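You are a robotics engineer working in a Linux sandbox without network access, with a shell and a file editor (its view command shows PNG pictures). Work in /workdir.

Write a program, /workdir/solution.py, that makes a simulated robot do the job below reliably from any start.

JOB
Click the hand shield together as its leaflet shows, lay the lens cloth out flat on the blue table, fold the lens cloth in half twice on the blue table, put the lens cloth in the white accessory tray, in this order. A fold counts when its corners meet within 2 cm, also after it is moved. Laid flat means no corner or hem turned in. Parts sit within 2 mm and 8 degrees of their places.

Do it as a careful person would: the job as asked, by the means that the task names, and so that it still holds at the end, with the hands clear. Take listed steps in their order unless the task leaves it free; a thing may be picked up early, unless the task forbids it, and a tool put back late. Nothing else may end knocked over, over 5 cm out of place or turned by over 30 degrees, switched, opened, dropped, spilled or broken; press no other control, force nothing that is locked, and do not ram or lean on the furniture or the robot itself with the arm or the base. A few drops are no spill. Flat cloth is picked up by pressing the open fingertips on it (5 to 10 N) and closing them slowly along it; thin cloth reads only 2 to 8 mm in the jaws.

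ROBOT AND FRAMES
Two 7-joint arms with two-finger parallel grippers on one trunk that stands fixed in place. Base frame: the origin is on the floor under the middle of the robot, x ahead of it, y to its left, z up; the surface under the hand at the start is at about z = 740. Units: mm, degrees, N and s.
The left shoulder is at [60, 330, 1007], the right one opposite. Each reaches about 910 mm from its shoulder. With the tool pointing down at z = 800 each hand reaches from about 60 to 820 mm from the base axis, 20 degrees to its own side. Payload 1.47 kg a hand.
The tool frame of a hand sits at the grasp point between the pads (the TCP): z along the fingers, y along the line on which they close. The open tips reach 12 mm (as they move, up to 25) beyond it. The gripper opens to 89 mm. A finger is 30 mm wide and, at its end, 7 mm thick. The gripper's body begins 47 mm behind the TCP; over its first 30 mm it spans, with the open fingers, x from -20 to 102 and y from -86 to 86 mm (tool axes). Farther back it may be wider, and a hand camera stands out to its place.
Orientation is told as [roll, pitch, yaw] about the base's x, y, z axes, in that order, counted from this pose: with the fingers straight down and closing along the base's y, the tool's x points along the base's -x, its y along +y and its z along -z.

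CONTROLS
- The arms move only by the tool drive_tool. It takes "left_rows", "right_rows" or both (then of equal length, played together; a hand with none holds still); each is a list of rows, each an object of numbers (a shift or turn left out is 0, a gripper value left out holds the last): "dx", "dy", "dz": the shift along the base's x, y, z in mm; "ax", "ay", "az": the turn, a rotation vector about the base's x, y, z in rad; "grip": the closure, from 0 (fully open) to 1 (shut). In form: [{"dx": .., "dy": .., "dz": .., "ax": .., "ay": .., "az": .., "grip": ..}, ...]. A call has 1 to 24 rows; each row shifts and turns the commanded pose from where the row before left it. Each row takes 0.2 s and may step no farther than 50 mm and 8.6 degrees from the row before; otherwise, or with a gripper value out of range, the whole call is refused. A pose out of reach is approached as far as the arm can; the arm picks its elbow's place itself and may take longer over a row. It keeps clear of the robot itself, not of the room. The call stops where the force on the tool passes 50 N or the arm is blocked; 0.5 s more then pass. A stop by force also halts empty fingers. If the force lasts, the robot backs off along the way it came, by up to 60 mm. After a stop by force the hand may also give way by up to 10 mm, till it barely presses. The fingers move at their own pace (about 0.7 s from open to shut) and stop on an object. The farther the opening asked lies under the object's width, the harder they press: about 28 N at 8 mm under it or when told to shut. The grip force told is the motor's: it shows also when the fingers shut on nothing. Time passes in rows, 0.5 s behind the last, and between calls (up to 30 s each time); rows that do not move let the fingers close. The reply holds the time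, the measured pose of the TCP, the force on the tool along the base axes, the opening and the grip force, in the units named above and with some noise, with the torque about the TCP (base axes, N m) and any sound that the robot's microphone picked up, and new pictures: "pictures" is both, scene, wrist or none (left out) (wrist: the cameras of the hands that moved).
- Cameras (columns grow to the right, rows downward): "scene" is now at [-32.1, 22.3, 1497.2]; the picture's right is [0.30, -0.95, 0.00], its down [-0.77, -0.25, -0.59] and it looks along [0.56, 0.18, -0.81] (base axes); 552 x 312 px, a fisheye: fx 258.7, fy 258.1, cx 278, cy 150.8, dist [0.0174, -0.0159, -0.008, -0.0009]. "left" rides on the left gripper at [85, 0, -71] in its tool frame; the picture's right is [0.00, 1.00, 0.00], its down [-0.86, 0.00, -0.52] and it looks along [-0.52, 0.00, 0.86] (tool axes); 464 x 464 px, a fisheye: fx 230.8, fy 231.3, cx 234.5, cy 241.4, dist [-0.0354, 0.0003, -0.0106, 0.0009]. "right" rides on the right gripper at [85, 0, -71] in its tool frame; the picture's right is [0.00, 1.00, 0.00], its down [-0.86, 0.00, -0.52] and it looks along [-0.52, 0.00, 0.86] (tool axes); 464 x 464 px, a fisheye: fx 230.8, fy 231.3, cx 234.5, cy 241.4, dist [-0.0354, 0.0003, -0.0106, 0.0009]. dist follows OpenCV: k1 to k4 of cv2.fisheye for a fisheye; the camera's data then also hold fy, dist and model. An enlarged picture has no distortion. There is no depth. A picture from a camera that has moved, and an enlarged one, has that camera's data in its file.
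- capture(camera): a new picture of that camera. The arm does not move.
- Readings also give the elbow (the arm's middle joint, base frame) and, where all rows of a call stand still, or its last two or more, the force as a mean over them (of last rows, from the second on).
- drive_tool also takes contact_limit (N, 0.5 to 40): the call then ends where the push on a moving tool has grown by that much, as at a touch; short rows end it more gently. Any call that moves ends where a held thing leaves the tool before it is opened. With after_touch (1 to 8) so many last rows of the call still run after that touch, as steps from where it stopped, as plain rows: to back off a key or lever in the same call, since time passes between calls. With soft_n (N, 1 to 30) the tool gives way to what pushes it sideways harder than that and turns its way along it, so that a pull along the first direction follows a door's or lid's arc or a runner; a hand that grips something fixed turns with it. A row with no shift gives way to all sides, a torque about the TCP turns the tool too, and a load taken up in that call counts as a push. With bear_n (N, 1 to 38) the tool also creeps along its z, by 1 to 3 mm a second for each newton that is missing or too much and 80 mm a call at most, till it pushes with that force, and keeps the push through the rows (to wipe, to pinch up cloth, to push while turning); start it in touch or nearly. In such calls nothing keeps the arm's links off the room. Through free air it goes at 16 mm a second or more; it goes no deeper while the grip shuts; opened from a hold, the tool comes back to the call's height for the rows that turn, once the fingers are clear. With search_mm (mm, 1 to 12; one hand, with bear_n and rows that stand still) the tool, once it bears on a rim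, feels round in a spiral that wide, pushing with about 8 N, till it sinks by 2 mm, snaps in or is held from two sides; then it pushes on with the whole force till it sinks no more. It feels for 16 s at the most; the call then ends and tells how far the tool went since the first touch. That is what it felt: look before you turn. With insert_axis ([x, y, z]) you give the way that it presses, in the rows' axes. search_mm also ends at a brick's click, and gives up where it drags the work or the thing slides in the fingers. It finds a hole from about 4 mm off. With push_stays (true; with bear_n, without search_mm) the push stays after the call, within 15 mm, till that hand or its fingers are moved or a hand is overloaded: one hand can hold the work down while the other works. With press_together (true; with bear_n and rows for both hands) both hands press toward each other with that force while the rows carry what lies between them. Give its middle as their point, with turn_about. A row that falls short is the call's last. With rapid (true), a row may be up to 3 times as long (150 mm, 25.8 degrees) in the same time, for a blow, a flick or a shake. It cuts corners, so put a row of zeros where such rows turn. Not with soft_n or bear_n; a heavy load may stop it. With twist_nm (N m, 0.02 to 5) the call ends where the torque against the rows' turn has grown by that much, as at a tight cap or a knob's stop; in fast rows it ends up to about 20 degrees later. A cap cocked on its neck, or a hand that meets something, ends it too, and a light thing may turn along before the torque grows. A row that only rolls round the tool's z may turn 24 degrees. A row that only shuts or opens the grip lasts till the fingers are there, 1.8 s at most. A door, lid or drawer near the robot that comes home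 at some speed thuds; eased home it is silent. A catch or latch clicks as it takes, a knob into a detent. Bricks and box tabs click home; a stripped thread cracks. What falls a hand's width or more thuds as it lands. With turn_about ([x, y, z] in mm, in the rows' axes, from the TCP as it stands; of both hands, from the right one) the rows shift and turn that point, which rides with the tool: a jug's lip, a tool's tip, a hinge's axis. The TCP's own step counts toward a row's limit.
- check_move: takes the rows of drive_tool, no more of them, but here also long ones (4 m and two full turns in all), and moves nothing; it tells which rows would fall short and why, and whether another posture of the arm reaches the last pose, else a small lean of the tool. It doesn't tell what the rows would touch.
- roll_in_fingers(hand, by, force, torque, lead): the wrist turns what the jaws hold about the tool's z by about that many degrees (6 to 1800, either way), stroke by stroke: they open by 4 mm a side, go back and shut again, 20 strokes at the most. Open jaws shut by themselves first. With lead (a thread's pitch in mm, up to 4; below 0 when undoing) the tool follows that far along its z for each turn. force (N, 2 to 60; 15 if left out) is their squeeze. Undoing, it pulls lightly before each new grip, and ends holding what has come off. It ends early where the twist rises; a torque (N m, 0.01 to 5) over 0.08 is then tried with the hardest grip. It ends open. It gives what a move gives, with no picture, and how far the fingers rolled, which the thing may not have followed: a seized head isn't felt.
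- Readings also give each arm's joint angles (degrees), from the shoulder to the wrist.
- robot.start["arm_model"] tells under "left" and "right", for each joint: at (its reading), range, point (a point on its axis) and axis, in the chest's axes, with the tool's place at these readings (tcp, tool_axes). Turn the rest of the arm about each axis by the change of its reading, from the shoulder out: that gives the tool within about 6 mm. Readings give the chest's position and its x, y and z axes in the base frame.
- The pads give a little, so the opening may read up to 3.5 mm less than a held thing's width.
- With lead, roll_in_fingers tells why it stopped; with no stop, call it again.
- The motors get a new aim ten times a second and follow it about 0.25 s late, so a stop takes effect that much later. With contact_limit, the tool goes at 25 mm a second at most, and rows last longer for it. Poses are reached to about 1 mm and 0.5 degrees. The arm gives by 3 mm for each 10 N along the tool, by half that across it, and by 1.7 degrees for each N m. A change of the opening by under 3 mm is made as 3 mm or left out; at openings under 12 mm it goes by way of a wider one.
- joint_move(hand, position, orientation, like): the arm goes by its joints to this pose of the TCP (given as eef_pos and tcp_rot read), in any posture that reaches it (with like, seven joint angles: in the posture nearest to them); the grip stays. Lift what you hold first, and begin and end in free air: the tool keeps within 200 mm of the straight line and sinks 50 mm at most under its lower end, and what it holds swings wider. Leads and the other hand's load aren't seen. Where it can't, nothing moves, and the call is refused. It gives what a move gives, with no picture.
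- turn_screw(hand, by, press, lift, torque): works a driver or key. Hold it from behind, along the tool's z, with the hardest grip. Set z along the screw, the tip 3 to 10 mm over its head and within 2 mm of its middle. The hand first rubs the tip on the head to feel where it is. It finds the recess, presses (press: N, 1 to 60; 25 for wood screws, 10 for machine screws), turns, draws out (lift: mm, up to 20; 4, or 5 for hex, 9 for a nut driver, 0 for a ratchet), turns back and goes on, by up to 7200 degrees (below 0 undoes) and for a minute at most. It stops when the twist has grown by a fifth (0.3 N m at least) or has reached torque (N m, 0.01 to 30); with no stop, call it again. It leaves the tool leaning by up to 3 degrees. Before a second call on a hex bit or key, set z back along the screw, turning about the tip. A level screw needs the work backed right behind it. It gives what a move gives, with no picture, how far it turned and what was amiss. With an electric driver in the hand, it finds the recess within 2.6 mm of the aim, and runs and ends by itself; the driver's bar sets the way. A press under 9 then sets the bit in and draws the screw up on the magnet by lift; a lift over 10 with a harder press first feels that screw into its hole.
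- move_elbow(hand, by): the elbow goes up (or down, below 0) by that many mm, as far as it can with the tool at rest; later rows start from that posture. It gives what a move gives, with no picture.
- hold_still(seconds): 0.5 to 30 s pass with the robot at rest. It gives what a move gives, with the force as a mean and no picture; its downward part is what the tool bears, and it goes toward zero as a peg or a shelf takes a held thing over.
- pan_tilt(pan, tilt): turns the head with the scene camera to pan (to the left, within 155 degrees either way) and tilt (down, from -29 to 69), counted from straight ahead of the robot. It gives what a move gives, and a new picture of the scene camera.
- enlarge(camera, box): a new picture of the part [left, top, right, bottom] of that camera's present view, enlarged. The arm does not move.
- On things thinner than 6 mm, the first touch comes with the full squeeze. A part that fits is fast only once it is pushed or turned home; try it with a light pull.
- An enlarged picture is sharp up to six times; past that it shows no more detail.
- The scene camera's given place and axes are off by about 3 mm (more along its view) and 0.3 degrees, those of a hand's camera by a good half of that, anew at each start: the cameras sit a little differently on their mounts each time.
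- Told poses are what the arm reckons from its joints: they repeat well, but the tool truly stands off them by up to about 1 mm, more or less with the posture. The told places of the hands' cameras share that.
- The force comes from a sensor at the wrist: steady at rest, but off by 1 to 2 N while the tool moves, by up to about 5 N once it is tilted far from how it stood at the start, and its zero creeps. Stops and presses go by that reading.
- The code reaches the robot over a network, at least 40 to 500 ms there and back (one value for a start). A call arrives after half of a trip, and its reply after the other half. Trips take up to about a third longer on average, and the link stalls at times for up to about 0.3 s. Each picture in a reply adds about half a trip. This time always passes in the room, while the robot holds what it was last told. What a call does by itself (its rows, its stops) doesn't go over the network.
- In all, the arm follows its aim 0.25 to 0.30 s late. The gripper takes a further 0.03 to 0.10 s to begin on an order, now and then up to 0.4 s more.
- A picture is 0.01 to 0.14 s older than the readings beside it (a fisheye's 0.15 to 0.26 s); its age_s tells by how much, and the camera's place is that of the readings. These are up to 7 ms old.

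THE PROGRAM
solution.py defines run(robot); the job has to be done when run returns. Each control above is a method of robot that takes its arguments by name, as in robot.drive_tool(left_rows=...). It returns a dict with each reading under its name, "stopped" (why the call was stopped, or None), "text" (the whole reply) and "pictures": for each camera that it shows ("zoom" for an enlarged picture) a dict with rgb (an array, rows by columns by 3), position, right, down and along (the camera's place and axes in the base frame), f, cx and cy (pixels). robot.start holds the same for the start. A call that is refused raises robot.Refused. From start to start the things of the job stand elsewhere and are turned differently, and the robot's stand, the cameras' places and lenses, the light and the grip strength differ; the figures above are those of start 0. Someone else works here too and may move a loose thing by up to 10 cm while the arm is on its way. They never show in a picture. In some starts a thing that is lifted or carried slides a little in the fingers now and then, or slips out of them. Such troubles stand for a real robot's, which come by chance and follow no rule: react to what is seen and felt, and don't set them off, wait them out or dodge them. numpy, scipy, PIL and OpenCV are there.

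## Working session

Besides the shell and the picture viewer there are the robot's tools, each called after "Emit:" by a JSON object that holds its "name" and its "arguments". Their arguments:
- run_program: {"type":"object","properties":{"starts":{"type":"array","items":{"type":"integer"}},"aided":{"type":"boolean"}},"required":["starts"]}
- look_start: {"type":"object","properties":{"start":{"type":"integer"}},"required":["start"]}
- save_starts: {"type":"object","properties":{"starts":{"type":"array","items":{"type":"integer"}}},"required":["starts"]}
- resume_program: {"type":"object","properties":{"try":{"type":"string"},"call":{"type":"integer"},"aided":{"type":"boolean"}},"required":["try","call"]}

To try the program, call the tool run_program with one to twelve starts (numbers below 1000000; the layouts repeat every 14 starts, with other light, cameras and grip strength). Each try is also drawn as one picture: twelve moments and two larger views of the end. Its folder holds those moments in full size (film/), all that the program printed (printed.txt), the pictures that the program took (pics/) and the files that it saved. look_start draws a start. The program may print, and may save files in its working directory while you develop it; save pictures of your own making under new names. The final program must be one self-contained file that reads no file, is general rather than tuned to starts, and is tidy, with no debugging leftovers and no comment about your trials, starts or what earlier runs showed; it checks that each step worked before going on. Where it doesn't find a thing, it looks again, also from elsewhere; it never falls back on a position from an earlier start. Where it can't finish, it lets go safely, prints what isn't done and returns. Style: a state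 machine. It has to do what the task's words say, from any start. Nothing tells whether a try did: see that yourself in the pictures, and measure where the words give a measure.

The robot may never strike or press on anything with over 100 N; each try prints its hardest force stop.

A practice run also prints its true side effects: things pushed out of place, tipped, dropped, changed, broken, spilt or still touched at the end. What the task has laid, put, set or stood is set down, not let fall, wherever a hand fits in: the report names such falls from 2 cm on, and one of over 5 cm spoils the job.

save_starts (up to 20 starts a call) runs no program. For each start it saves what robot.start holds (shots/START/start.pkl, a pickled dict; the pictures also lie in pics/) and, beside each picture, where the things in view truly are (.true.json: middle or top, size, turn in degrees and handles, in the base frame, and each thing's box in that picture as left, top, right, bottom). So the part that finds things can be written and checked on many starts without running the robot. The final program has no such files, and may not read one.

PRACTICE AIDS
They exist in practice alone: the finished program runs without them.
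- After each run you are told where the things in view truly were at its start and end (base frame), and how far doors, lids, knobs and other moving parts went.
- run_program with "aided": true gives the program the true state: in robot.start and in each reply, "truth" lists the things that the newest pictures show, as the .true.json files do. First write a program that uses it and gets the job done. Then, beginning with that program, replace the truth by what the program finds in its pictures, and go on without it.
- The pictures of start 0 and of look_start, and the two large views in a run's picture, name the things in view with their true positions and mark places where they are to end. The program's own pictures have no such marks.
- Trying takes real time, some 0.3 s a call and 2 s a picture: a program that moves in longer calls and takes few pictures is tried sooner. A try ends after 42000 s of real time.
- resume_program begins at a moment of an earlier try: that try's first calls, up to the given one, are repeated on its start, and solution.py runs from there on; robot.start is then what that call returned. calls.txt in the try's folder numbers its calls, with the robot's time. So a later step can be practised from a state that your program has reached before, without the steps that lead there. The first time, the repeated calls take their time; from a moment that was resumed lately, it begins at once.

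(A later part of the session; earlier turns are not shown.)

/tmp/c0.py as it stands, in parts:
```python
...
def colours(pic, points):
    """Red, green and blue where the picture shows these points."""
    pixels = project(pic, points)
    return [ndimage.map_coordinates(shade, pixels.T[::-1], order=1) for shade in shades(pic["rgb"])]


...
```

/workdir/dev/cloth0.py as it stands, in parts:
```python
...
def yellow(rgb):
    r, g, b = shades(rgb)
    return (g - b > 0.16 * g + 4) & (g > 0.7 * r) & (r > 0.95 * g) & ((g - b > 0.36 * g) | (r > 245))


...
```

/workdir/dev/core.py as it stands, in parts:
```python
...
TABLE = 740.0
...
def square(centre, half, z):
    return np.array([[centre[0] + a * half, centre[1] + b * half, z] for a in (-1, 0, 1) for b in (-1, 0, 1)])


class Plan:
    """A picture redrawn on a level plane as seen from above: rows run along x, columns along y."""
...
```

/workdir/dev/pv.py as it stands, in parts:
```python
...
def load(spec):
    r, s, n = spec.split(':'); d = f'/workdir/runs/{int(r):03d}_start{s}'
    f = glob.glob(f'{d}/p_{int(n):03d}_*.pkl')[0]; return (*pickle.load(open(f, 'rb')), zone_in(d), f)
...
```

```bash
cd /workdir/dev; cat core.py
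```

```text
import math
from collections import Counter
from contextlib import suppress
from enum import Enum

import cv2
import numpy as np
from scipy import interpolate, ndimage, optimize
from scipy.spatial.transform import Rotation

DOWN = np.diag([-1.0, 1.0, -1.0])
UP = np.array([0.0, 0.0, 1.0])
CAMERA_IN_TOOL = np.array([85.0, 0.0, -71.0])
STILL = [{}, {}]
TABLE = 740.0


class Trouble(Exception):
    """A step did not work."""


class Slip(Trouble):
    """What a hand held has left it."""


# ---------------------------------------------------------------- geometry

def unit(v):
    v = np.asarray(v, float)
    return v / max(np.linalg.norm(v), 1e-9)


def length(v):
    return float(np.linalg.norm(v))


def at(xy, z):
    return np.array([xy[0], xy[1], z], float)


def heading(degrees):
    return np.array([math.cos(math.radians(degrees)), math.sin(math.radians(degrees))])


def bearing(v):
    return math.degrees(math.atan2(v[1], v[0]))


def wrap(degrees, period=360.0):
    return (degrees + period / 2) % period - period / 2


def turn(axis, degrees):
    return Rotation.from_rotvec(unit(axis) * math.radians(degrees)).as_matrix()


def rotvec(matrix):
    return Rotation.from_matrix(matrix).as_rotvec()


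def tool(yaw, lean=0.0, toward=0.0):
    """Fingers down, turned by yaw, then leant so that they point toward a bearing."""
    return turn(at(heading(toward - 90), 0), lean) @ turn(UP, yaw) @ DOWN


def frame(along, closing):
    """The tool's axes from the way the fingers point and the line on which they close."""
    z = unit(along)
    y = unit(closing - z * np.dot(closing, z))
    return np.column_stack([np.cross(y, z), y, z])


def angles_of(axes):
    return [float(a) for a in Rotation.from_matrix(axes @ DOWN.T).as_euler("xyz", degrees=True)]


def grip_for(opening):
    return float(np.clip(1 - opening / 88.8, 0, 1))


class Pose:
    """Where a thing is: its origin and its axes."""

    def __init__(self, origin, axes=np.eye(3)):
        self.origin, self.axes = np.array(origin, float), axes

    @property
    def yaw(self):
        return bearing(self.axes[:, 0])

    @property
    def tilt(self):
        return math.degrees(math.acos(np.clip(self.axes[2, 2], -1, 1)))

    def __call__(self, points):
        return self.origin + np.asarray(points, float) @ self.axes.T

    def __matmul__(self, other):
        return Pose(self(other.origin), self.axes @ other.axes)

    def inverse(self):
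        return Pose(-self.origin @ self.axes, self.axes.T)

    def nudged(self, by):
        """Shifted (mm) and turned (degrees) along its own axes."""
        return self @ Pose(by[:3], Rotation.from_rotvec(by[3:], degrees=True).as_matrix())


def level(xy, z, yaw):
    return Pose(at(xy, z), turn(UP, yaw))


# ---------------------------------------------------------------- cameras

def project(pic, points):
    d = np.asarray(points, float) - pic["position"]
    x, y, z = d @ pic["right"], d @ pic["down"], d @ pic["along"]
    if pic.get("model") == "fisheye":
        r = np.maximum(np.hypot(x, y), 1e-9)
        t = np.arctan2(r, z)
        s = t * np.polyval(np.r_[pic["dist"][::-1], 1], t * t) / r
    else:
        s = 1 / np.maximum(z, 1e-6)
    return np.stack([pic["cx"] + pic["f"] * x * s, pic["cy"] + pic.get("fy", pic["f"]) * y * s], -1)


def rays(pic, pixels):
    pixels = np.asarray(pixels, float)
    x = (pixels[..., 0] - pic["cx"]) / pic["f"]
    y = (pixels[..., 1] - pic["cy"]) / pic.get("fy", pic["f"])
    z = np.ones_like(x)
    if pic.get("model") == "fisheye":
        r = np.maximum(np.hypot(x, y), 1e-9)
        t = r.copy()
        for _ in range(8):
            t = r / np.polyval(np.r_[pic["dist"][::-1], 1], np.minimum(t, 1.5) ** 2)
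        x, y, z = x * np.sin(t) / r, y * np.sin(t) / r, np.cos(t)
    d = x[..., None] * pic["right"] + y[..., None] * pic["down"] + z[..., None] * pic["along"]
    return d / np.linalg.norm(d, axis=-1, keepdims=True)


def on_plane(pic, pixels, z):
    d = rays(pic, pixels)
    return pic["position"] + d * ((z - pic["position"][2]) / d[..., 2])[..., None]


def mounted(pic, hand):
    """A hand camera's data with the tool at this pose."""
    return dict(pic, position=hand(CAMERA_IN_TOOL), right=hand.axes[:, 1],
                down=hand.axes @ [-0.856, 0, -0.517], along=hand.axes @ [-0.517, 0, 0.856])


def box_round(pic, points):
    """The part of the picture that holds these points."""
    pixels = project(pic, points)
    height, width = pic["rgb"].shape[:2]
    low = np.clip(pixels.min(0), 0, [width - 20, height - 20])
    high = np.clip(pixels.max(0), low + 20, [width, height])
    return [int(low[0]), int(low[1]), int(high[0]), int(high[1])]


def square(centre, half, z):
    return np.array([[centre[0] + a * half, centre[1] + b * half, z] for a in (-1, 0, 1) for b in (-1, 0, 1)])


class Plan:
    """A picture redrawn on a level plane as seen from above: rows run along x, columns along y."""

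    def __init__(self, pic, centre, half, z, step=1.0):
        self.pic, self.z, self.step = pic, z, step
        half = np.broadcast_to(half, 2)
        self.origin = np.asarray(centre[:2], float) - half
        i, j = np.mgrid[:int(2 * half[0] / step) + 1, :int(2 * half[1] / step) + 1]
        self.x, self.y = self.origin[0] + i * step, self.origin[1] + j * step
        pixels = project(pic, np.dstack([self.x, self.y, np.full(i.shape, z)])).astype(np.float32)
        height, width = pic["rgb"].shape[:2]
        self.seen = (pixels >= 0).all(2) & (pixels[..., 0] <= width - 1) & (pixels[..., 1] <= height - 1)
        self.rgb = cv2.remap(np.ascontiguousarray(pic["rgb"]), pixels[..., 0], pixels[..., 1], cv2.INTER_LINEAR)

    def place(self, cells):
        """Base x, y of (column, row) cells."""
        return self.origin + np.asarray(cells, float)[..., ::-1] * self.step

    def cell(self, xy):
        return ((np.asarray(xy, float)[..., :2] - self.origin) / self.step)[..., ::-1]


# ---------------------------------------------------------------- arms

class Kinematics:
    """The arm's own model: where the tool is for given joints, and the reverse."""

    def __init__(self, model, chest, chest_axes):
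        axes = np.array(chest_axes, float).T
        self.zero = np.radians(model["at"])
        self.limits = np.radians(model["range"])
        self.points = np.array(model["point"]) @ axes.T + chest
        self.axes = np.array([unit(axes @ a) for a in model["axis"]])
        self.tcp = axes @ model["tcp"] + chest
        self.tool = axes @ np.array(model["tool_axes"]).T
        self.shoulder = self.points[0]

    def forward(self, joints):
        spin, shift = np.eye(3), np.zeros(3)
        points, axes = [], []
        turns = Rotation.from_rotvec(self.axes * (joints - self.zero)[:, None]).as_matrix()
        for point, axis, step in zip(self.points, self.axes, turns):
            points.append(spin @ point + shift)
            axes.append(spin @ axis)
            shift = shift + spin @ (point - step @ point)
            spin = spin @ step
        return spin @ self.tcp + shift, spin @ self.tool, np.array(points), np.array(axes)

    def solve(self, position, axes, seed):
        """Joints near the seed that reach the pose, or None."""
        joints = np.array(seed, float)
        for _ in range(60):
            p, r, points, joint_axes = self.forward(joints)
            error = np.r_[(position - p) / 300, rotvec(axes @ r.T)]
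            if length(error) < 1e-3:
                return joints
            jacobian = np.vstack([np.cross(joint_axes, p - points).T / 300, joint_axes.T])
            step = jacobian.T @ np.linalg.solve(jacobian @ jacobian.T + 2e-3 * np.eye(6), error)
            joints = joints + step * min(1, 0.4 / max(np.abs(step).max(), 1e-9))
        return None

    def margin(self, joints):
        """Degrees left to the nearest joint limit or to the stretched elbow."""
        room = np.minimum(joints - self.limits[:, 0], self.limits[:, 1] - joints)
        return float(min(np.degrees(room).min(), np.degrees(joints[3]) - 22))

    def posture(self, position, axes):
        """Elbow-up joints for the pose, or None."""
        reach = position - self.shoulder
        first = math.radians(bearing(reach)) * self.axes[0][2]
        best = None
        for last in (-2.0, 0.0, 2.0):
            joints = self.solve(position, axes, [first, 0.3, 0, 1.7, 0, 1.2, last])
            if joints is not None:
                joints[6] = wrap(joints[6], 2 * math.pi)
                cost = abs(joints[2]) + abs(joints[4])
                if self.margin(joints) > 0 and (best is None or cost < best[0]):
                    best = cost, joints
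        return None if best is None else best[1]

    def ease(self, hand):
        """The margin of the joints with the tool at this pose."""
        joints = self.posture(hand.origin, hand.axes)
        return -1.0 if joints is None else self.margin(joints)


class Arm:
    """One arm with its camera. It keeps track of the commanded pose, from which drive_tool's rows count."""

    def __init__(self, rig, name):
        start = rig.robot.start
        self.rig, self.name, self.side = rig, name, 1 if name == "left" else -1
        self.model = Kinematics(start["arm_model"][name], np.array(start["chest position"]), start["chest axes"])
        self.lens, self.eye = None, CAMERA_IN_TOOL
        self.sync()

    def reading(self, key):
        return self.rig.last[f"{self.name}_{key}"]

    @property
    def position(self):
        return np.array(self.reading("eef_pos"), float)

    @property
    def axes(self):
        return Rotation.from_euler("xyz", self.reading("tcp_rot"), degrees=True).as_matrix() @ DOWN

    @property
    def pose(self):
        return Pose(self.position, self.axes)

    @property
    def joints(self):
        return np.radians(self.reading("joint angles"))

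    @property
    def opening(self):
        return float(self.reading("grip_width"))

    @property
    def force(self):
        return np.array(self.reading("wrist_force"), float)

    @property
    def torque(self):
        return 1000 * np.array(self.reading("torque"), float)

    def holds(self, width):
        return abs(self.opening - width) < 4.5 and self.reading("grasp_force") > 6

    @property
    def loaded(self):
        return self.opening > 15 and self.reading("grasp_force") > 6

    def sync(self):
        self.aim, self.aim_axes = self.position, self.axes

    def rows(self, position=None, axes=None, opening=None, speed=240.0, count=None):
        """Rows for a straight move from the commanded pose, which is moved on to its end."""
        position = self.aim if position is None else np.asarray(position, float)
        axes = self.aim_axes if axes is None else axes
        shift, spin = position - self.aim, rotvec(axes @ self.aim_axes.T)
        count = count or max(1, math.ceil(length(shift) / (0.2 * speed)), math.ceil(length(spin) / 0.145))
        row = dict(zip(("dx", "dy", "dz", "ax", "ay", "az"), map(float, np.r_[shift, spin] / count)))
        if opening is not None:
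            row["grip"] = grip_for(opening)
        self.aim, self.aim_axes = position.copy(), axes
        return [dict(row) for _ in range(count)]

    def drive(self, rows, **options):
        return self.rig.drive({self: rows}, **options)

    def move(self, position=None, axes=None, opening=None, speed=240.0, **options):
        return self.drive(self.rows(position, axes, opening, speed), **options)

    def home_in(self, goal):
        """Correct the command until the readings show the goal, along the tool's x."""
        for _ in range(3):
            way = goal.axes[:, 0]
            miss = (goal.origin - self.position) @ way
            if abs(miss) < 0.6:
                return
            self.drive(self.rows(self.aim + 0.7 * miss * way) + STILL)

    def feel(self, position, limit=4.0):
        """Move slowly; tells whether the tool touched something on the way."""
        return bool(self.move(position, speed=25, contact_limit=limit)["stopped"])

    def travel(self, position, axes, opening=None):
        """Go through free air to a pose, by the joints where a straight move would wind up the wrist."""
        position = np.asarray(position, float)
        goal = self.model.posture(position, axes)
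        if goal is None:
            raise Trouble(f"the {self.name} hand does not reach {np.round(position)}")
        if np.abs(goal - self.joints)[[2, 4]].max() > 1.2 or not self.passable(position, axes):
            self.move(at(self.aim, max(self.aim[2], 910)))
            self.aim, self.aim_axes = at(position, max(position[2], 910)), axes
            self.rig.call([self], "joint_move", hand=self.name, position=self.aim.tolist(),
                          orientation=angles_of(axes), like=np.degrees(goal).tolist())
            self.sync()
        self.drive(self.rows(position, axes, opening) + STILL)

    def passable(self, position, axes):
        """Whether the joints keep off their limits on the straight way to a pose."""
        joints, spin = self.joints, rotvec(axes @ self.aim_axes.T)
        count = max(1, math.ceil(length(position - self.aim) / 120), math.ceil(length(spin) / 0.5))
        for s in np.arange(1, count + 1) / count:
            joints = self.model.solve(self.aim + s * (position - self.aim),
                                      Rotation.from_rotvec(s * spin).as_matrix() @ self.aim_axes, joints)
            if joints is None or self.model.margin(joints) < 3:
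                return False
        return True

    def park(self):
        self.travel([330, 480 * self.side, 1020], tool(180))

    def look(self, points=None):
        """A picture of the hand's camera, enlarged round the points if there are any."""
        if points is None:
            pic = self.rig.capture(self.name)
        else:
            pic = self.rig.enlarge(self.name, box_round(mounted(self.lens, self.pose), points))
        return dict(pic, position=self.pose(self.eye))


class Rig:
    """The robot with its two arms and its latest readings."""

    def __init__(self, robot):
        self.robot, self.last, self.snapped = robot, robot.start, False
        self.arms = self.left, self.right = Arm(self, "left"), Arm(self, "right")

    def note(self, reply):
        self.last = {**self.last, **reply}
        self.snapped |= "snap" in reply["text"]
        return reply

    def call(self, arms, control, **arguments):
        """Use a control that moves these arms."""
        try:
            return self.note(getattr(self.robot, control)(**arguments))
        except self.robot.Refused as refusal:
            for arm in arms:
                arm.sync()
            raise Trouble(str(refusal)) from refusal

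    def drive(self, plan, **options):
        """Play rows for one or both arms. Any stop but an expected touch is a Trouble."""
        count = max(len(rows) for rows in plan.values())
        plan = {arm: rows + [{}] * (count - len(rows)) for arm, rows in plan.items()}
        for first in range(0, count, 24):
            part = {f"{arm.name}_rows": rows[first:first + 24] for arm, rows in plan.items()}
            reply = self.call(plan, "drive_tool", **part, **options)
            if reply["stopped"]:
                break
        for arm in plan:
            if reply["stopped"] or "bear_n" in options or length(arm.aim - arm.position) > 12 + length(arm.force):
                arm.sync()
        if reply["stopped"] and not ("contact_limit" in options and "changed by" in reply["stopped"]):
            raise (Slip if "left the tool" in reply["stopped"] else Trouble)(reply["stopped"])
        return reply

    def capture(self, camera):
        return self.robot.capture(camera=camera)["pictures"][camera]

    def enlarge(self, camera, box):
        return self.robot.enlarge(camera=camera, box=box)["pictures"]["zoom"]
```

```bash
cd /workdir/dev; python3 pv.py 3 260 1.0 040:131:3@raw 040:131:4@raw 040:131:5@raw 040:131:3@230,450 040:131:4@230,450 040:131:5@230,450; cat vis.py | sed -n 1,140p
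```

```text
# ---------------------------------------------------------------- finding rigid things

def shades(rgb):
    return np.moveaxis(cv2.GaussianBlur(rgb.astype(np.float32), (0, 0), 0.6), 2, 0)


def cyan(rgb):
    r, g, b = shades(rgb)
    return (g + b) / 2 - r


def green(rgb):
    r, g, b = shades(rgb)
    return np.minimum(g - r, 1.5 * (g - b))


def amber(rgb):
    """Yellow, also where it is overexposed to white."""
    r, g, b = shades(rgb)
    return np.maximum(np.minimum(r, g) - b, 2.5 * (np.minimum(r, g) - 195))


def not_red(rgb):
    r, g, _ = shades(rgb)
    return np.minimum(g - r, 0)


def dull(rgb):
    r, g, _ = shades(rgb)
    return g - 1.5 * r


def black(rgb):
    return -shades(rgb).max(0)


def red(rgb):
    r, g, b = shades(rgb)
    return r > 1.4 * np.maximum(g, b) + 5


def colours(pic, points):
    """Red, green and blue where the picture shows these points."""
    pixels = project(pic, points)
    return [ndimage.map_coordinates(shade, pixels.T[::-1], order=1) for shade in shades(pic["rgb"])]


def biggest(mask):
    labels, count = ndimage.label(mask)
    return labels == 1 + np.bincount(labels.ravel())[1:].argmax() if count else mask


def hull(mask):
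    """The mask with its dents and holes filled."""
    points = cv2.findNonZero(mask.astype(np.uint8))
    return mask if points is None else cv2.fillConvexPoly(mask.astype(np.uint8), cv2.convexHull(points), 1) > 0


def oblong(plan, mask):
    """The corners of the smallest oblong round a mask of the plan."""
    return plan.place(cv2.boxPoints(cv2.minAreaRect(cv2.findNonZero(mask.astype(np.uint8)))))


def block(x, y, z, bevel=0.0):
    """The corners of a box with these spans, its edges cut back by bevel."""
    corners = np.array([[a, b, c] for a in x for b in y for c in z], float)
    inward = np.sign(corners.mean(0) - corners) * bevel
    return np.concatenate([corners + inward * (1 - keep) for keep in np.eye(3)]) if bevel else corners


def slab(long, wide, low, high):
    return block((-long / 2, long / 2), (-wide / 2, wide / 2), (low, high))


def edge(a, b, outward, spacing=1.5):
    """Samples along a straight edge, as rows of point, direction and outward vector."""
    a, b = np.array(a, float), np.array(b, float)
    count = max(1, int(length(b - a) / spacing))
    return np.array([[a + (k + 0.5) / count * (b - a), unit(b - a), outward] for k in range(count)], float)


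def edge_marks(pic, image, edges, pose, reach):
    """Where the image falls most steeply across each edge sample: pixels, normals and the fall."""
    here = project(pic, pose(edges[:, 0]))
    along, outward = (project(pic, pose(edges[:, 0] + 0.1 * edges[:, k])) - here for k in (1, 2))
    normal = along[:, ::-1] * [-1, 1] / np.maximum(np.linalg.norm(along, axis=1), 1e-9)[:, None]
    normal *= np.sign((normal * outward).sum(1))[:, None]
    steps = np.arange(-reach - 2, reach + 2.01, 0.25)
    spots = here[:, None] + steps[:, None] * normal[:, None]
    profile = ndimage.map_coordinates(image, [spots[..., 1], spots[..., 0]], order=1, mode="nearest")
    fall = -4 * ndimage.gaussian_filter1d(profile, 2.5, order=1, mode="nearest")[:, 8:-8]
    return here + steps[8:-8][fall.argmax(1), None] * normal, normal, fall.max(1)


def align(views, edges_of, pose, free, reaches, least=3.0):
    """Move a model's edges onto those in the (picture, image) views: the pose, and the share that fits."""
    def moved(values):
        by = np.zeros(6)
        by[list(free)] = values
        return pose.nudged(by)

    def misses(values):
        trial = moved(values)
        return strong * np.concatenate([((project(pic, trial(edges[:, 0])) - pixels) * normal).sum(1)
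                                        for pic, edges, pixels, normal, _ in marks])

    for reach in reaches:
        marks = []
        for pic, image in views:
            edges = edges_of(pic, pose)
            marks.append((pic, edges, *edge_marks(pic, image, edges, pose, reach)))
        strong = np.concatenate([mark[4] > least for mark in marks])
        found = optimize.least_squares(lambda values: np.r_[misses(values), 0.02 * values], np.zeros(len(free)),
                                       loss="cauchy", f_scale=reach / 5, max_nfev=20)
        pose = moved(found.x)
    return pose, float(np.mean(strong & (np.abs(found.fun[:len(strong)]) < reaches[-1] / 2)))


class Model:
    """A rigid thing made of convex blocks, with the shade that sets it off from its surroundings."""

    def __init__(self, name, shade, blocks, gap=0.0):
        self.name, self.shade, self.blocks, self.gap = name, shade, blocks, gap
        self.size = np.concatenate(blocks).max(0) * [2, 2, 1]

    def edges(self, pic, pose):
        """Samples of the outline that this camera sees."""
        eye = pose.inverse()(pic["position"])
        view = frame(-eye, np.cross(eye, [0.3, 1, 0.1]))
        def flatten(points):
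            local = (points - eye) @ view
            return (100 * local[..., :2] / local[..., 2:]).astype(np.float32)
        outlines = [corners[cv2.convexHull(flatten(corners), returnPoints=False).ravel()] for corners in self.blocks]
        samples = []
        for outline in outlines:
            others = [flatten(other) for other in outlines if other is not outline]
            for a, b in zip(outline, np.roll(outline, 1, 0)):
                outward = unit(np.cross(a - eye, b - eye))
                samples += [s for s in edge(a, b, outward * np.sign(outward @ (a - outline.mean(0))))
                            if abs(s[0, 0]) >= self.gap / 2
```

View /workdir/pics/m.png

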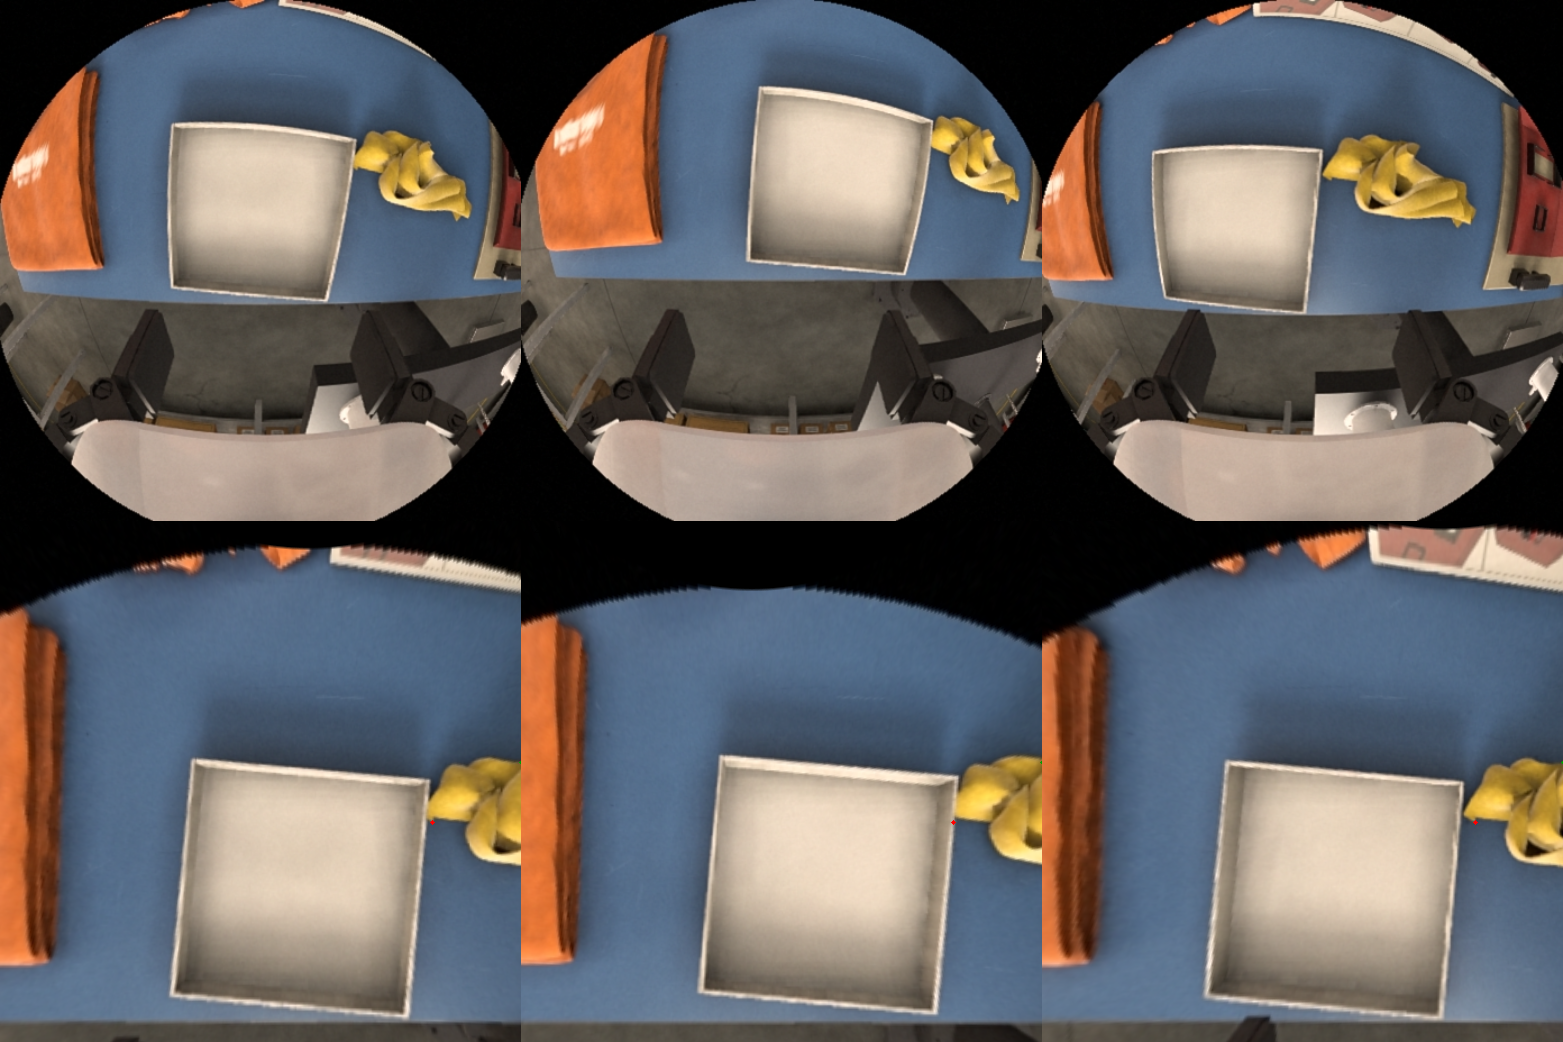

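```bash
cd /workdir/dev; cat > v34.py <<'E'
from pv import *
for d in sorted(glob.glob('/workdir/runs/03[89]_*')+glob.glob('/workdir/runs/040_*')):
    f=sorted(glob.glob(d+'/p_*_find.pkl'))
    if not f: continue
    pic,pos,axes,op,T=pickle.load(open(f[0],'rb'))
    tr=next((t for t in T if t['name']=='white accessory tray'),None); cl=next((t for t in T if t['name']=='lens cloth'),None)
    c=np.array(tr.get('top',tr.get('centre')),float); 
    body=np.median(pic['rgb'][395:440,150:320].reshape(-1,3),0)
    t=np.median(np.array(colours(pic,square(c,40,744))),1); tb=np.median(np.array(colours(pic,square(c[:2]+[190,60],25,740))),1)
    P=Plan(pic,np.array(cl['centre']),60,TABLE+15); m=yellow(P.rgb); y=np.median(P.rgb[m],0)
    rat=lambda v: '%3d %.2f %.2f'%(v[1],v[0]/v[1],v[2]/v[1])
    print(d[-3:],'body',rat(body),'tray',rat(t),'table',rat(tb),'cloth',rat(y),'| norm tray',rat(t/body*body[1]),'table',rat(tb/body*body[1]),'cloth',rat(y/body*body[1]))
E
python3 v34.py
```

```text
100 body 208 1.01 1.02 tray 252 0.99 1.00 table 130 0.72 1.35 cloth 186 1.15 0.44 | norm tray 252 0.98 0.98 table 130 0.71 1.33 cloth 186 1.13 0.43
101 body 228 1.05 0.94 tray 245 1.01 0.94 table 123 0.78 1.25 cloth 204 1.15 0.48 | norm tray 245 0.96 1.00 table 123 0.74 1.32 cloth 204 1.09 0.50
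102 body 192 1.01 1.01 tray 218 1.01 0.98 table 133 0.75 1.32 cloth 154 1.16 0.44 | norm tray 218 1.01 0.97 table 133 0.75 1.30 cloth 154 1.16 0.44
103 body 221 1.00 1.02 tray 247 0.97 1.00 table 124 0.69 1.38 cloth 182 1.13 0.46 | norm tray 247 0.98 0.98 table 124 0.70 1.35 cloth 182 1.13 0.45
104 body 199 1.06 0.99 tray 254 1.00 1.00 table 133 0.72 1.37 cloth 171 1.18 0.48 | norm tray 254 0.94 1.01 table 133 0.68 1.39 cloth 171 1.11 0.48
105 body 216 0.97 1.06 tray 246 0.98 1.02 table  97 0.70 1.48 cloth 177 1.10 0.49 | norm tray 246 1.02 0.96 table  97 0.72 1.39 cloth 177 1.14 0.46
106 body 176 1.04 0.98 tray 239 1.01 0.94 table 123 0.71 1.31 cloth 185 1.15 0.45 | norm tray 239 0.97 0.97 table 123 0.68 1.34 cloth 184 1.10 0.46
107 body 202 1.00 1.00 tray 241 0.98 0.97 table 133 0.71 1.31 cloth 192 1.12 0.43 | norm tray 241 0.98 0.98 table 133 0.71 1.32 cloth 192 1.12 0.43
108 body 169 0.99 1.04 tray 227 0.97 1.02 table 109 0.68 1.45 cloth 174 1.11 0.46 | norm tray 227 0.98 0.98 table 109 0.69 1.40 cloth 174 1.13 0.44
109 body 157 1.13 0.93 tray 235 1.08 0.91 table 108 0.79 1.29 cloth 174 1.25 0.39 | norm tray 235 0.96 0.98 table 108 0.70 1.39 cloth 174 1.11 0.41
110 body 235 1.05 0.95 tray 254 1.00 0.99 table 143 0.74 1.28 cloth 207 1.16 0.46 | norm tray 254 0.95 1.03 table 143 0.70 1.34 cloth 207 1.11 0.48
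111 body 255 1.00 1.00 tray 254 1.00 1.00 table 194 0.74 1.29 cloth 243 1.05 0.47 | norm tray 254 1.00 1.00 table 194 0.74 1.29 cloth 243 1.05 0.47
112 body 197 0.98 1.01 tray 253 1.00 1.00 table 153 0.70 1.35 cloth 239 1.05 0.49 | norm tray 253 1.01 0.99 table 153 0.71 1.33 cloth 239 1.07 0.49
113 body 136 1.03 0.97 tray 230 1.00 0.99 table 127 0.71 1.32 cloth 194 1.12 0.43 | norm tray 230 0.97 1.02 table 127 0.69 1.36 cloth 194 1.09 0.44
114 body 175 1.00 1.01 tray 210 0.98 0.99 table 113 0.70 1.35 cloth 161 1.14 0.42 | norm tray 210 0.98 0.98 table 113 0.70 1.33 cloth 161 1.14 0.42
115 body 239 0.97 1.04 tray 254 1.00 1.00 table 143 0.71 1.39 cloth 216 1.08 0.50 | norm tray 254 1.03 0.96 table 143 0.73 1.33 cloth 216 1.11 0.48
116 body 200 0.97 1.06 tray 221 0.94 1.02 table 117 0.67 1.43 cloth 144 1.10 0.45 | norm tray 221 0.97 0.96 table 117 0.69 1.35 cloth 144 1.14 0.43
117 body 206 0.98 1.00 tray 240 0.97 0.99 table 142 0.70 1.32 cloth 194 1.10 0.45 | norm tray 240 0.99 0.99 table 142 0.72 1.31 cloth 194 1.12 0.45
118 body 177 1.05 0.95 tray 210 1.03 0.93 table 109 0.78 1.25 cloth 137 1.20 0.43 | norm tray 210 0.98 0.98 table 109 0.75 1.31 cloth 137 1.15 0.45
119 body 169 1.02 0.98 tray 228 1.00 0.96 table  64 0.74 1.33 cloth 150 1.17 0.44 | norm tray 228 0.98 0.97 table  64 0.73 1.35 cloth 150 1.15 0.45
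120 body 196 0.99 1.05 tray 216 0.99 1.02 table 122 0.69 1.41 cloth 176 1.11 0.51 | norm tray 216 1.00 0.98 table 122 0.70 1.35 cloth 176 1.13 0.48
121 body 193 1.05 0.96 tray 235 1.01 0.96 table 123 0.74 1.30 cloth 170 1.18 0.42 | norm tray 235 0.97 1.00 table 123 0.70 1.35 cloth 170 1.12 0.44
122 body 224 1.07 0.96 tray 254 1.00 1.00 table 146 0.75 1.26 cloth 223 1.12 0.49 | norm tray 254 0.94 1.04 table 146 0.70 1.31 cloth 223 1.05 0.51
123 body 214 1.07 0.95 tray 253 1.00 0.96 table 138 0.80 1.23 cloth 196 1.20 0.41 | norm tray 253 0.94 1.01 table 138 0.76 1.30 cloth 196 1.13 0.44
124 body 194 1.03 1.00 tray 238 1.00 0.97 table 125 0.73 1.33 cloth 178 1.16 0.47 | norm tray 238 0.98 0.97 table 125 0.71 1.33 cloth 178 1.13 0.47
125 body 197 1.01 0.97 tray 238 1.00 0.98 table 141 0.70 1.32 cloth 184 1.12 0.45 | norm tray 238 1.00 1.01 table 141 0.69 1.35 cloth 184 1.12 0.46
126 body 173 1.03 0.94 tray 236 1.01 0.92 table 120 0.70 1.31 cloth 190 1.15 0.42 | norm tray 236 0.97 0.97 table 120 0.68 1.39 cloth 190 1.11 0.44
127 body 203 1.04 0.96 tray 228 1.00 1.00 table 140 0.74 1.26 cloth 205 1.10 0.49 | norm tray 228 0.96 1.05 table 140 0.71 1.32 cloth 205 1.06 0.52
128 body 202 1.01 1.00 tray 253 1.00 1.00 table 151 0.70 1.36 cloth 202 1.11 0.46 | norm tray 253 0.99 1.00 table 151 0.69 1.36 cloth 202 1.10 0.46
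129 body 216 1.09 0.95 tray 254 1.00 1.00 table 147 0.81 1.24 cloth 237 1.07 0.50 | norm tray 254 0.92 1.05 table 147 0.75 1.31 cloth 237 0.98 0.52
130 body 195 1.01 0.98 tray 241 1.00 0.97 table 142 0.71 1.31 cloth 168 1.15 0.43 | norm tray 241 1.00 0.99 table 142 0.70 1.33 cloth 168 1.14 0.44
131 body 166 1.13 0.91 tray 205 1.10 0.89 table  95 0.78 1.27 cloth 147 1.27 0.40 | norm tray 205 0.98 0.98 table  95 0.69 1.39 cloth 147 1.12 0.44
132 body 206 1.01 0.97 tray 254 1.00 0.98 table 142 0.72 1.31 cloth 182 1.15 0.47 | norm tray 254 0.99 1.01 table 142 0.71 1.34 cloth 182 1.14 0.48
133 body 212 1.01 0.99 tray 254 1.00 1.00 table 112 0.73 1.30 cloth 206 1.14 0.46 | norm tray 254 0.99 1.01 table 112 0.72 1.31 cloth 206 1.13 0.47
134 body 216 1.01 1.00 tray 244 1.00 0.99 table 141 0.74 1.33 cloth 208 1.12 0.51 | norm tray 244 0.99 0.99 table 141 0.73 1.33 cloth 208 1.11 0.51
135 body 222 1.04 0.95 tray 254 1.00 0.95 table 144 0.73 1.27 cloth 208 1.15 0.43 | norm tray 254 0.97 1.01 table 144 0.70 1.34 cloth 208 1.11 0.46
```

```bash
cd /workdir/dev; sed -n 140,240p vis.py; cat v31.py sv2.py; python3 sv2.py 040 124 135:0-650 128
```

```text
                            if abs(s[0, 0]) >= self.gap / 2
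                            and all(cv2.pointPolygonTest(other, flatten(s[0]).tolist(), True) < -0.3 for other in others)]
        return np.array(samples)

    def fit(self, pic, pose, free=(0, 1, 5), reaches=(8, 4, 2, 1.5), front=np.inf):
        """The pose and the share of the outline that fits; with front, of so many mm at the +x end alone."""
        def edges_of(view, trial):
            edges = self.edges(view, trial)
            return edges[edges[:, 0, 0] > self.size[0] / 2 - front]
        scale = pic["f"] / length(pic["position"] - pose.origin)
        return align([(pic, self.shade(pic["rgb"]))], edges_of, pose, free, [max(2, r * scale) for r in reaches])

    def stances(self, guess):
        """The ways in which it may rest at a guessed place, each with the freedoms that this leaves."""
        yield guess, (0, 1, 5)

    def locate(self, pic, *guesses):
        """The best fit near the guesses. A tilted, raised or sunken pose is taken only where it fits clearly better."""
        fits = []
        resting = [(*self.fit(pic, stance, free, (11, 7, 3, 1.5)), free) for guess in guesses for stance, free in self.stances(guess)]
        for pose, share, free in sorted(resting, key=lambda fit: -fit[1])[:2]:
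            best = share
            for nearer in (0, 16, -14):
                if best > 0.85:
                    break
                start = Pose(pose.origin + nearer * unit(pic["position"] - pose.origin), pose.axes)
                loose, loose_share = self.fit(pic, self.fit(pic, start, free, (9, 4))[0], range(6), (4, 3, 2, 1.5))
                if loose_share > best + 0.08:
                    best, found = loose_share, Pose(loose.origin - 2 * unit(pic["position"] - loose.origin), loose.axes)
            if best > share and max((pose.inverse() @ found).tilt, abs(found.origin[2] - pose.origin[2])) > (3 if best > 0.9 else 6):
                pose = found
            fits.append((best - 0.08 * (best > share), pose, best))
        return max(fits, key=lambda fit: fit[0])[1:]

    def guesses(self, plan, allowed, count=3):
        """The level poses at which the plan shows this thing's oblong best."""
        image = self.shade(plan.rgb)
        middle = (np.array(image.shape[::-1]) - 1) / 2
        best, best_yaw = np.zeros(image.shape), np.zeros(image.shape)
        for yaw in range(0, 180, 6):
            spin = cv2.getRotationMatrix2D(tuple(middle), -yaw, 1)
            turned = cv2.warpAffine(image, spin, image.shape[::-1], borderMode=cv2.BORDER_REPLICATE)
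            sides = []
            for axis in (0, 1):
                half, span = round(self.size[axis] / 2 / plan.step), round(0.9 * self.size[1 - axis] / plan.step)
                slope = np.clip(ndimage.gaussian_filter1d(turned, 0.8, axis, order=1), -15, 15)
                sides += [np.roll(ndimage.uniform_filter1d(ndimage.maximum_filter1d(s * slope, 4, axis), span, 1 - axis), s * half, axis)
                          for s in (-1, 1)]
            score = cv2.warpAffine(np.mean(sides, 0) + np.min(sides, 0), spin, image.shape[::-1], flags=cv2.WARP_INVERSE_MAP)
            best_yaw[score > best] = yaw
            best = np.maximum(best, score)
        best = ndimage.gaussian_filter(best, 1.0) * (allowed & plan.seen)
        poses = []
        for _ in range(count):
            cell = np.unravel_index(best.argmax(), best.shape)
            if best[cell] < 4:
                break
            poses.append(level([plan.x[cell], plan.y[cell]], plan.z - self.size[2], best_yaw[cell]))
            best[np.hypot(plan.x - plan.x[cell], plan.y - plan.y[cell]) < 35] = 0
        return poses


class GripModel(Model):
    """The grip has a foot at one end, and may have fallen on its side."""

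    def stances(self, guess):
        for yaw in (guess.yaw, guess.yaw + 180):
            upright = level(guess.origin, guess.origin[2], yaw)
            yield upright, (0, 1, 5)
            for roll in (90, -90):
                for middle in (12, 30):
                    yield upright.nudged([0, 0, 14, roll, 0, 0]).nudged([0, 0, -middle, 0, 0, 0]), (0, 2, 4)


def calibrate(arm):
    """Find where the hand's camera truly sits from how it sees the open fingers."""
    half = arm.opening / 2
    edges = np.concatenate([e for s in (-1, 1) for e in (
        edge([15, s * (half + 7.29), -2], [15, s * (half + 7.29), 9], [0, s, 0], 0.6),
        edge([14, s * (half + 3.5), 12.55], [14, s * (half + 6), 12.55], UP, 0.2),
        edge([-11, s * half, 11.98], [11, s * half, 11.98], UP, 1),
        edge([-15.06, s * half, -12], [-15.06, s * half, 7], [-1, 0, 0], 1))])
    arm.lens, views = arm.rig.capture(arm.name), []
    for box in ([95, 270, 175, 350], [294, 270, 374, 350]):
        pic = mounted(arm.rig.enlarge(arm.name, box), Pose(np.zeros(3)))
        views.append((pic, -60 * np.log(shades(pic["rgb"]).max(0) + 20)))
    fingers, share = align(views, lambda pic, pose: edges, Pose(np.zeros(3)), (0, 1, 2), (40, 12, 4, 2), 1.5)
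    if share > 0.2 and length(fingers.origin) < 9:
        arm.eye = CAMERA_IN_TOOL - fingers.origin + [0.35, 0.1, -2.2]


CLEAR = Model("clear cover glass", cyan, [slab(108.4, 51.4, 0, 3)])
FILTER = Model("dark green filter glass", green, [slab(108, 51, 2.5, 3)])
RETAINER = Model("yellow retainer", amber, [slab(108.3, 51.3, 0, 12)])
GRIP = GripModel("black grip", black, [block((-55, 55), (-14, 14), (20, 42), 4.5), block((15, 55), (-14.2, 14.2), (0, 20)),
                                       block((-32, -20), (-6, 6), (0, 20))])
HOLDER = Model("window holder", not_red, [slab(115.2, 58.2, 18.2, 18.5)], gap=40)
SHELL = Model("red shell", lambda rgb: -not_red(rgb), [slab(259, 204, 28.5, 29)])
SOCKET = Model("grip socket", dull, [slab(47.2, 35.2, 0, 9.5)])


from pv import *
ims=[]
for d in sorted(glob.glob('/workdir/runs/%03d_start*'%int(sys.argv[1]))):
    run,st=int(d.split('/')[-1][:3]),int(d.split('start')[-1])
    L=[l for l in open(d+'/log.txt') if not l.startswith('t')]
    for i,l in enumerate(L):
        if l.startswith('!!') and any(k in l for k in sys.argv[2:]):
            j=max(k for k in range(i) if L[k].startswith('== SPREAD'))
            pics=[int(x.split()[1][:3]) for x in L[j:i] if x.startswith('  pic')]; n0=[int(x.split()[1][:3]) for x in L[:j] if x.startswith('  pic')][-1]
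            print(st,l.strip()[:30],len(pics),[x.strip() for x in L[j:i] if 'pinch' in x], [x for x in L[j:i] if x.startswith('  pic')][-1].split('cloth')[1][:60])
            im=view(f'{run}:{st}:{n0}@170,150',190,1.3); m=re.search(r'l\[ *(\d+) +(\d+)',[x for x in L[j:i] if 'pinch' in x][0])
            cv2.circle(im,(int(146-(int(m[2])-150)/1.3),int(146-(int(m[1])-170)/1.3)),9,(255,0,0),2)
            ims+=[im,view(f'{run}:{st}:{pics[-1]}@170,150' if 'still' in l else f'{run}:{st}:{pics[-1]}@raw',190,1.3)]
tile(ims[:36],6)
# surveys of a run: sv2.py run start[:from-to] ...   (plan views with truth corners)
from pv import *
run=int(sys.argv[1]); ims=[]
for a in sys.argv[2:]:
    st,_,rng=a.partition(':'); lo,hi=map(float,rng.split('-')) if rng else (0,1e9)
    L=[l for l in open(f'/workdir/runs/{run:03d}_start{st}/log.txt') if not l.startswith('t')]
    for i,l in enumerate(L):
        if l.startswith('  shape') and lo<=float(l.split()[1][1:])<=hi:
            n=int(L[i-1].split()[1][:3]); nxt=next((x.split()[1] for x in L[i:] if x.startswith('==')),'')
            im=view(f'{run}:{st}:{n}@160,170',195,1.3); cv2.putText(im,l.split()[1]+' > '+nxt[:6],(3,30),0,0.45,(0,0,0),1); ims.append(im)
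tile(ims,6 if len(ims)>20 else 5)
```

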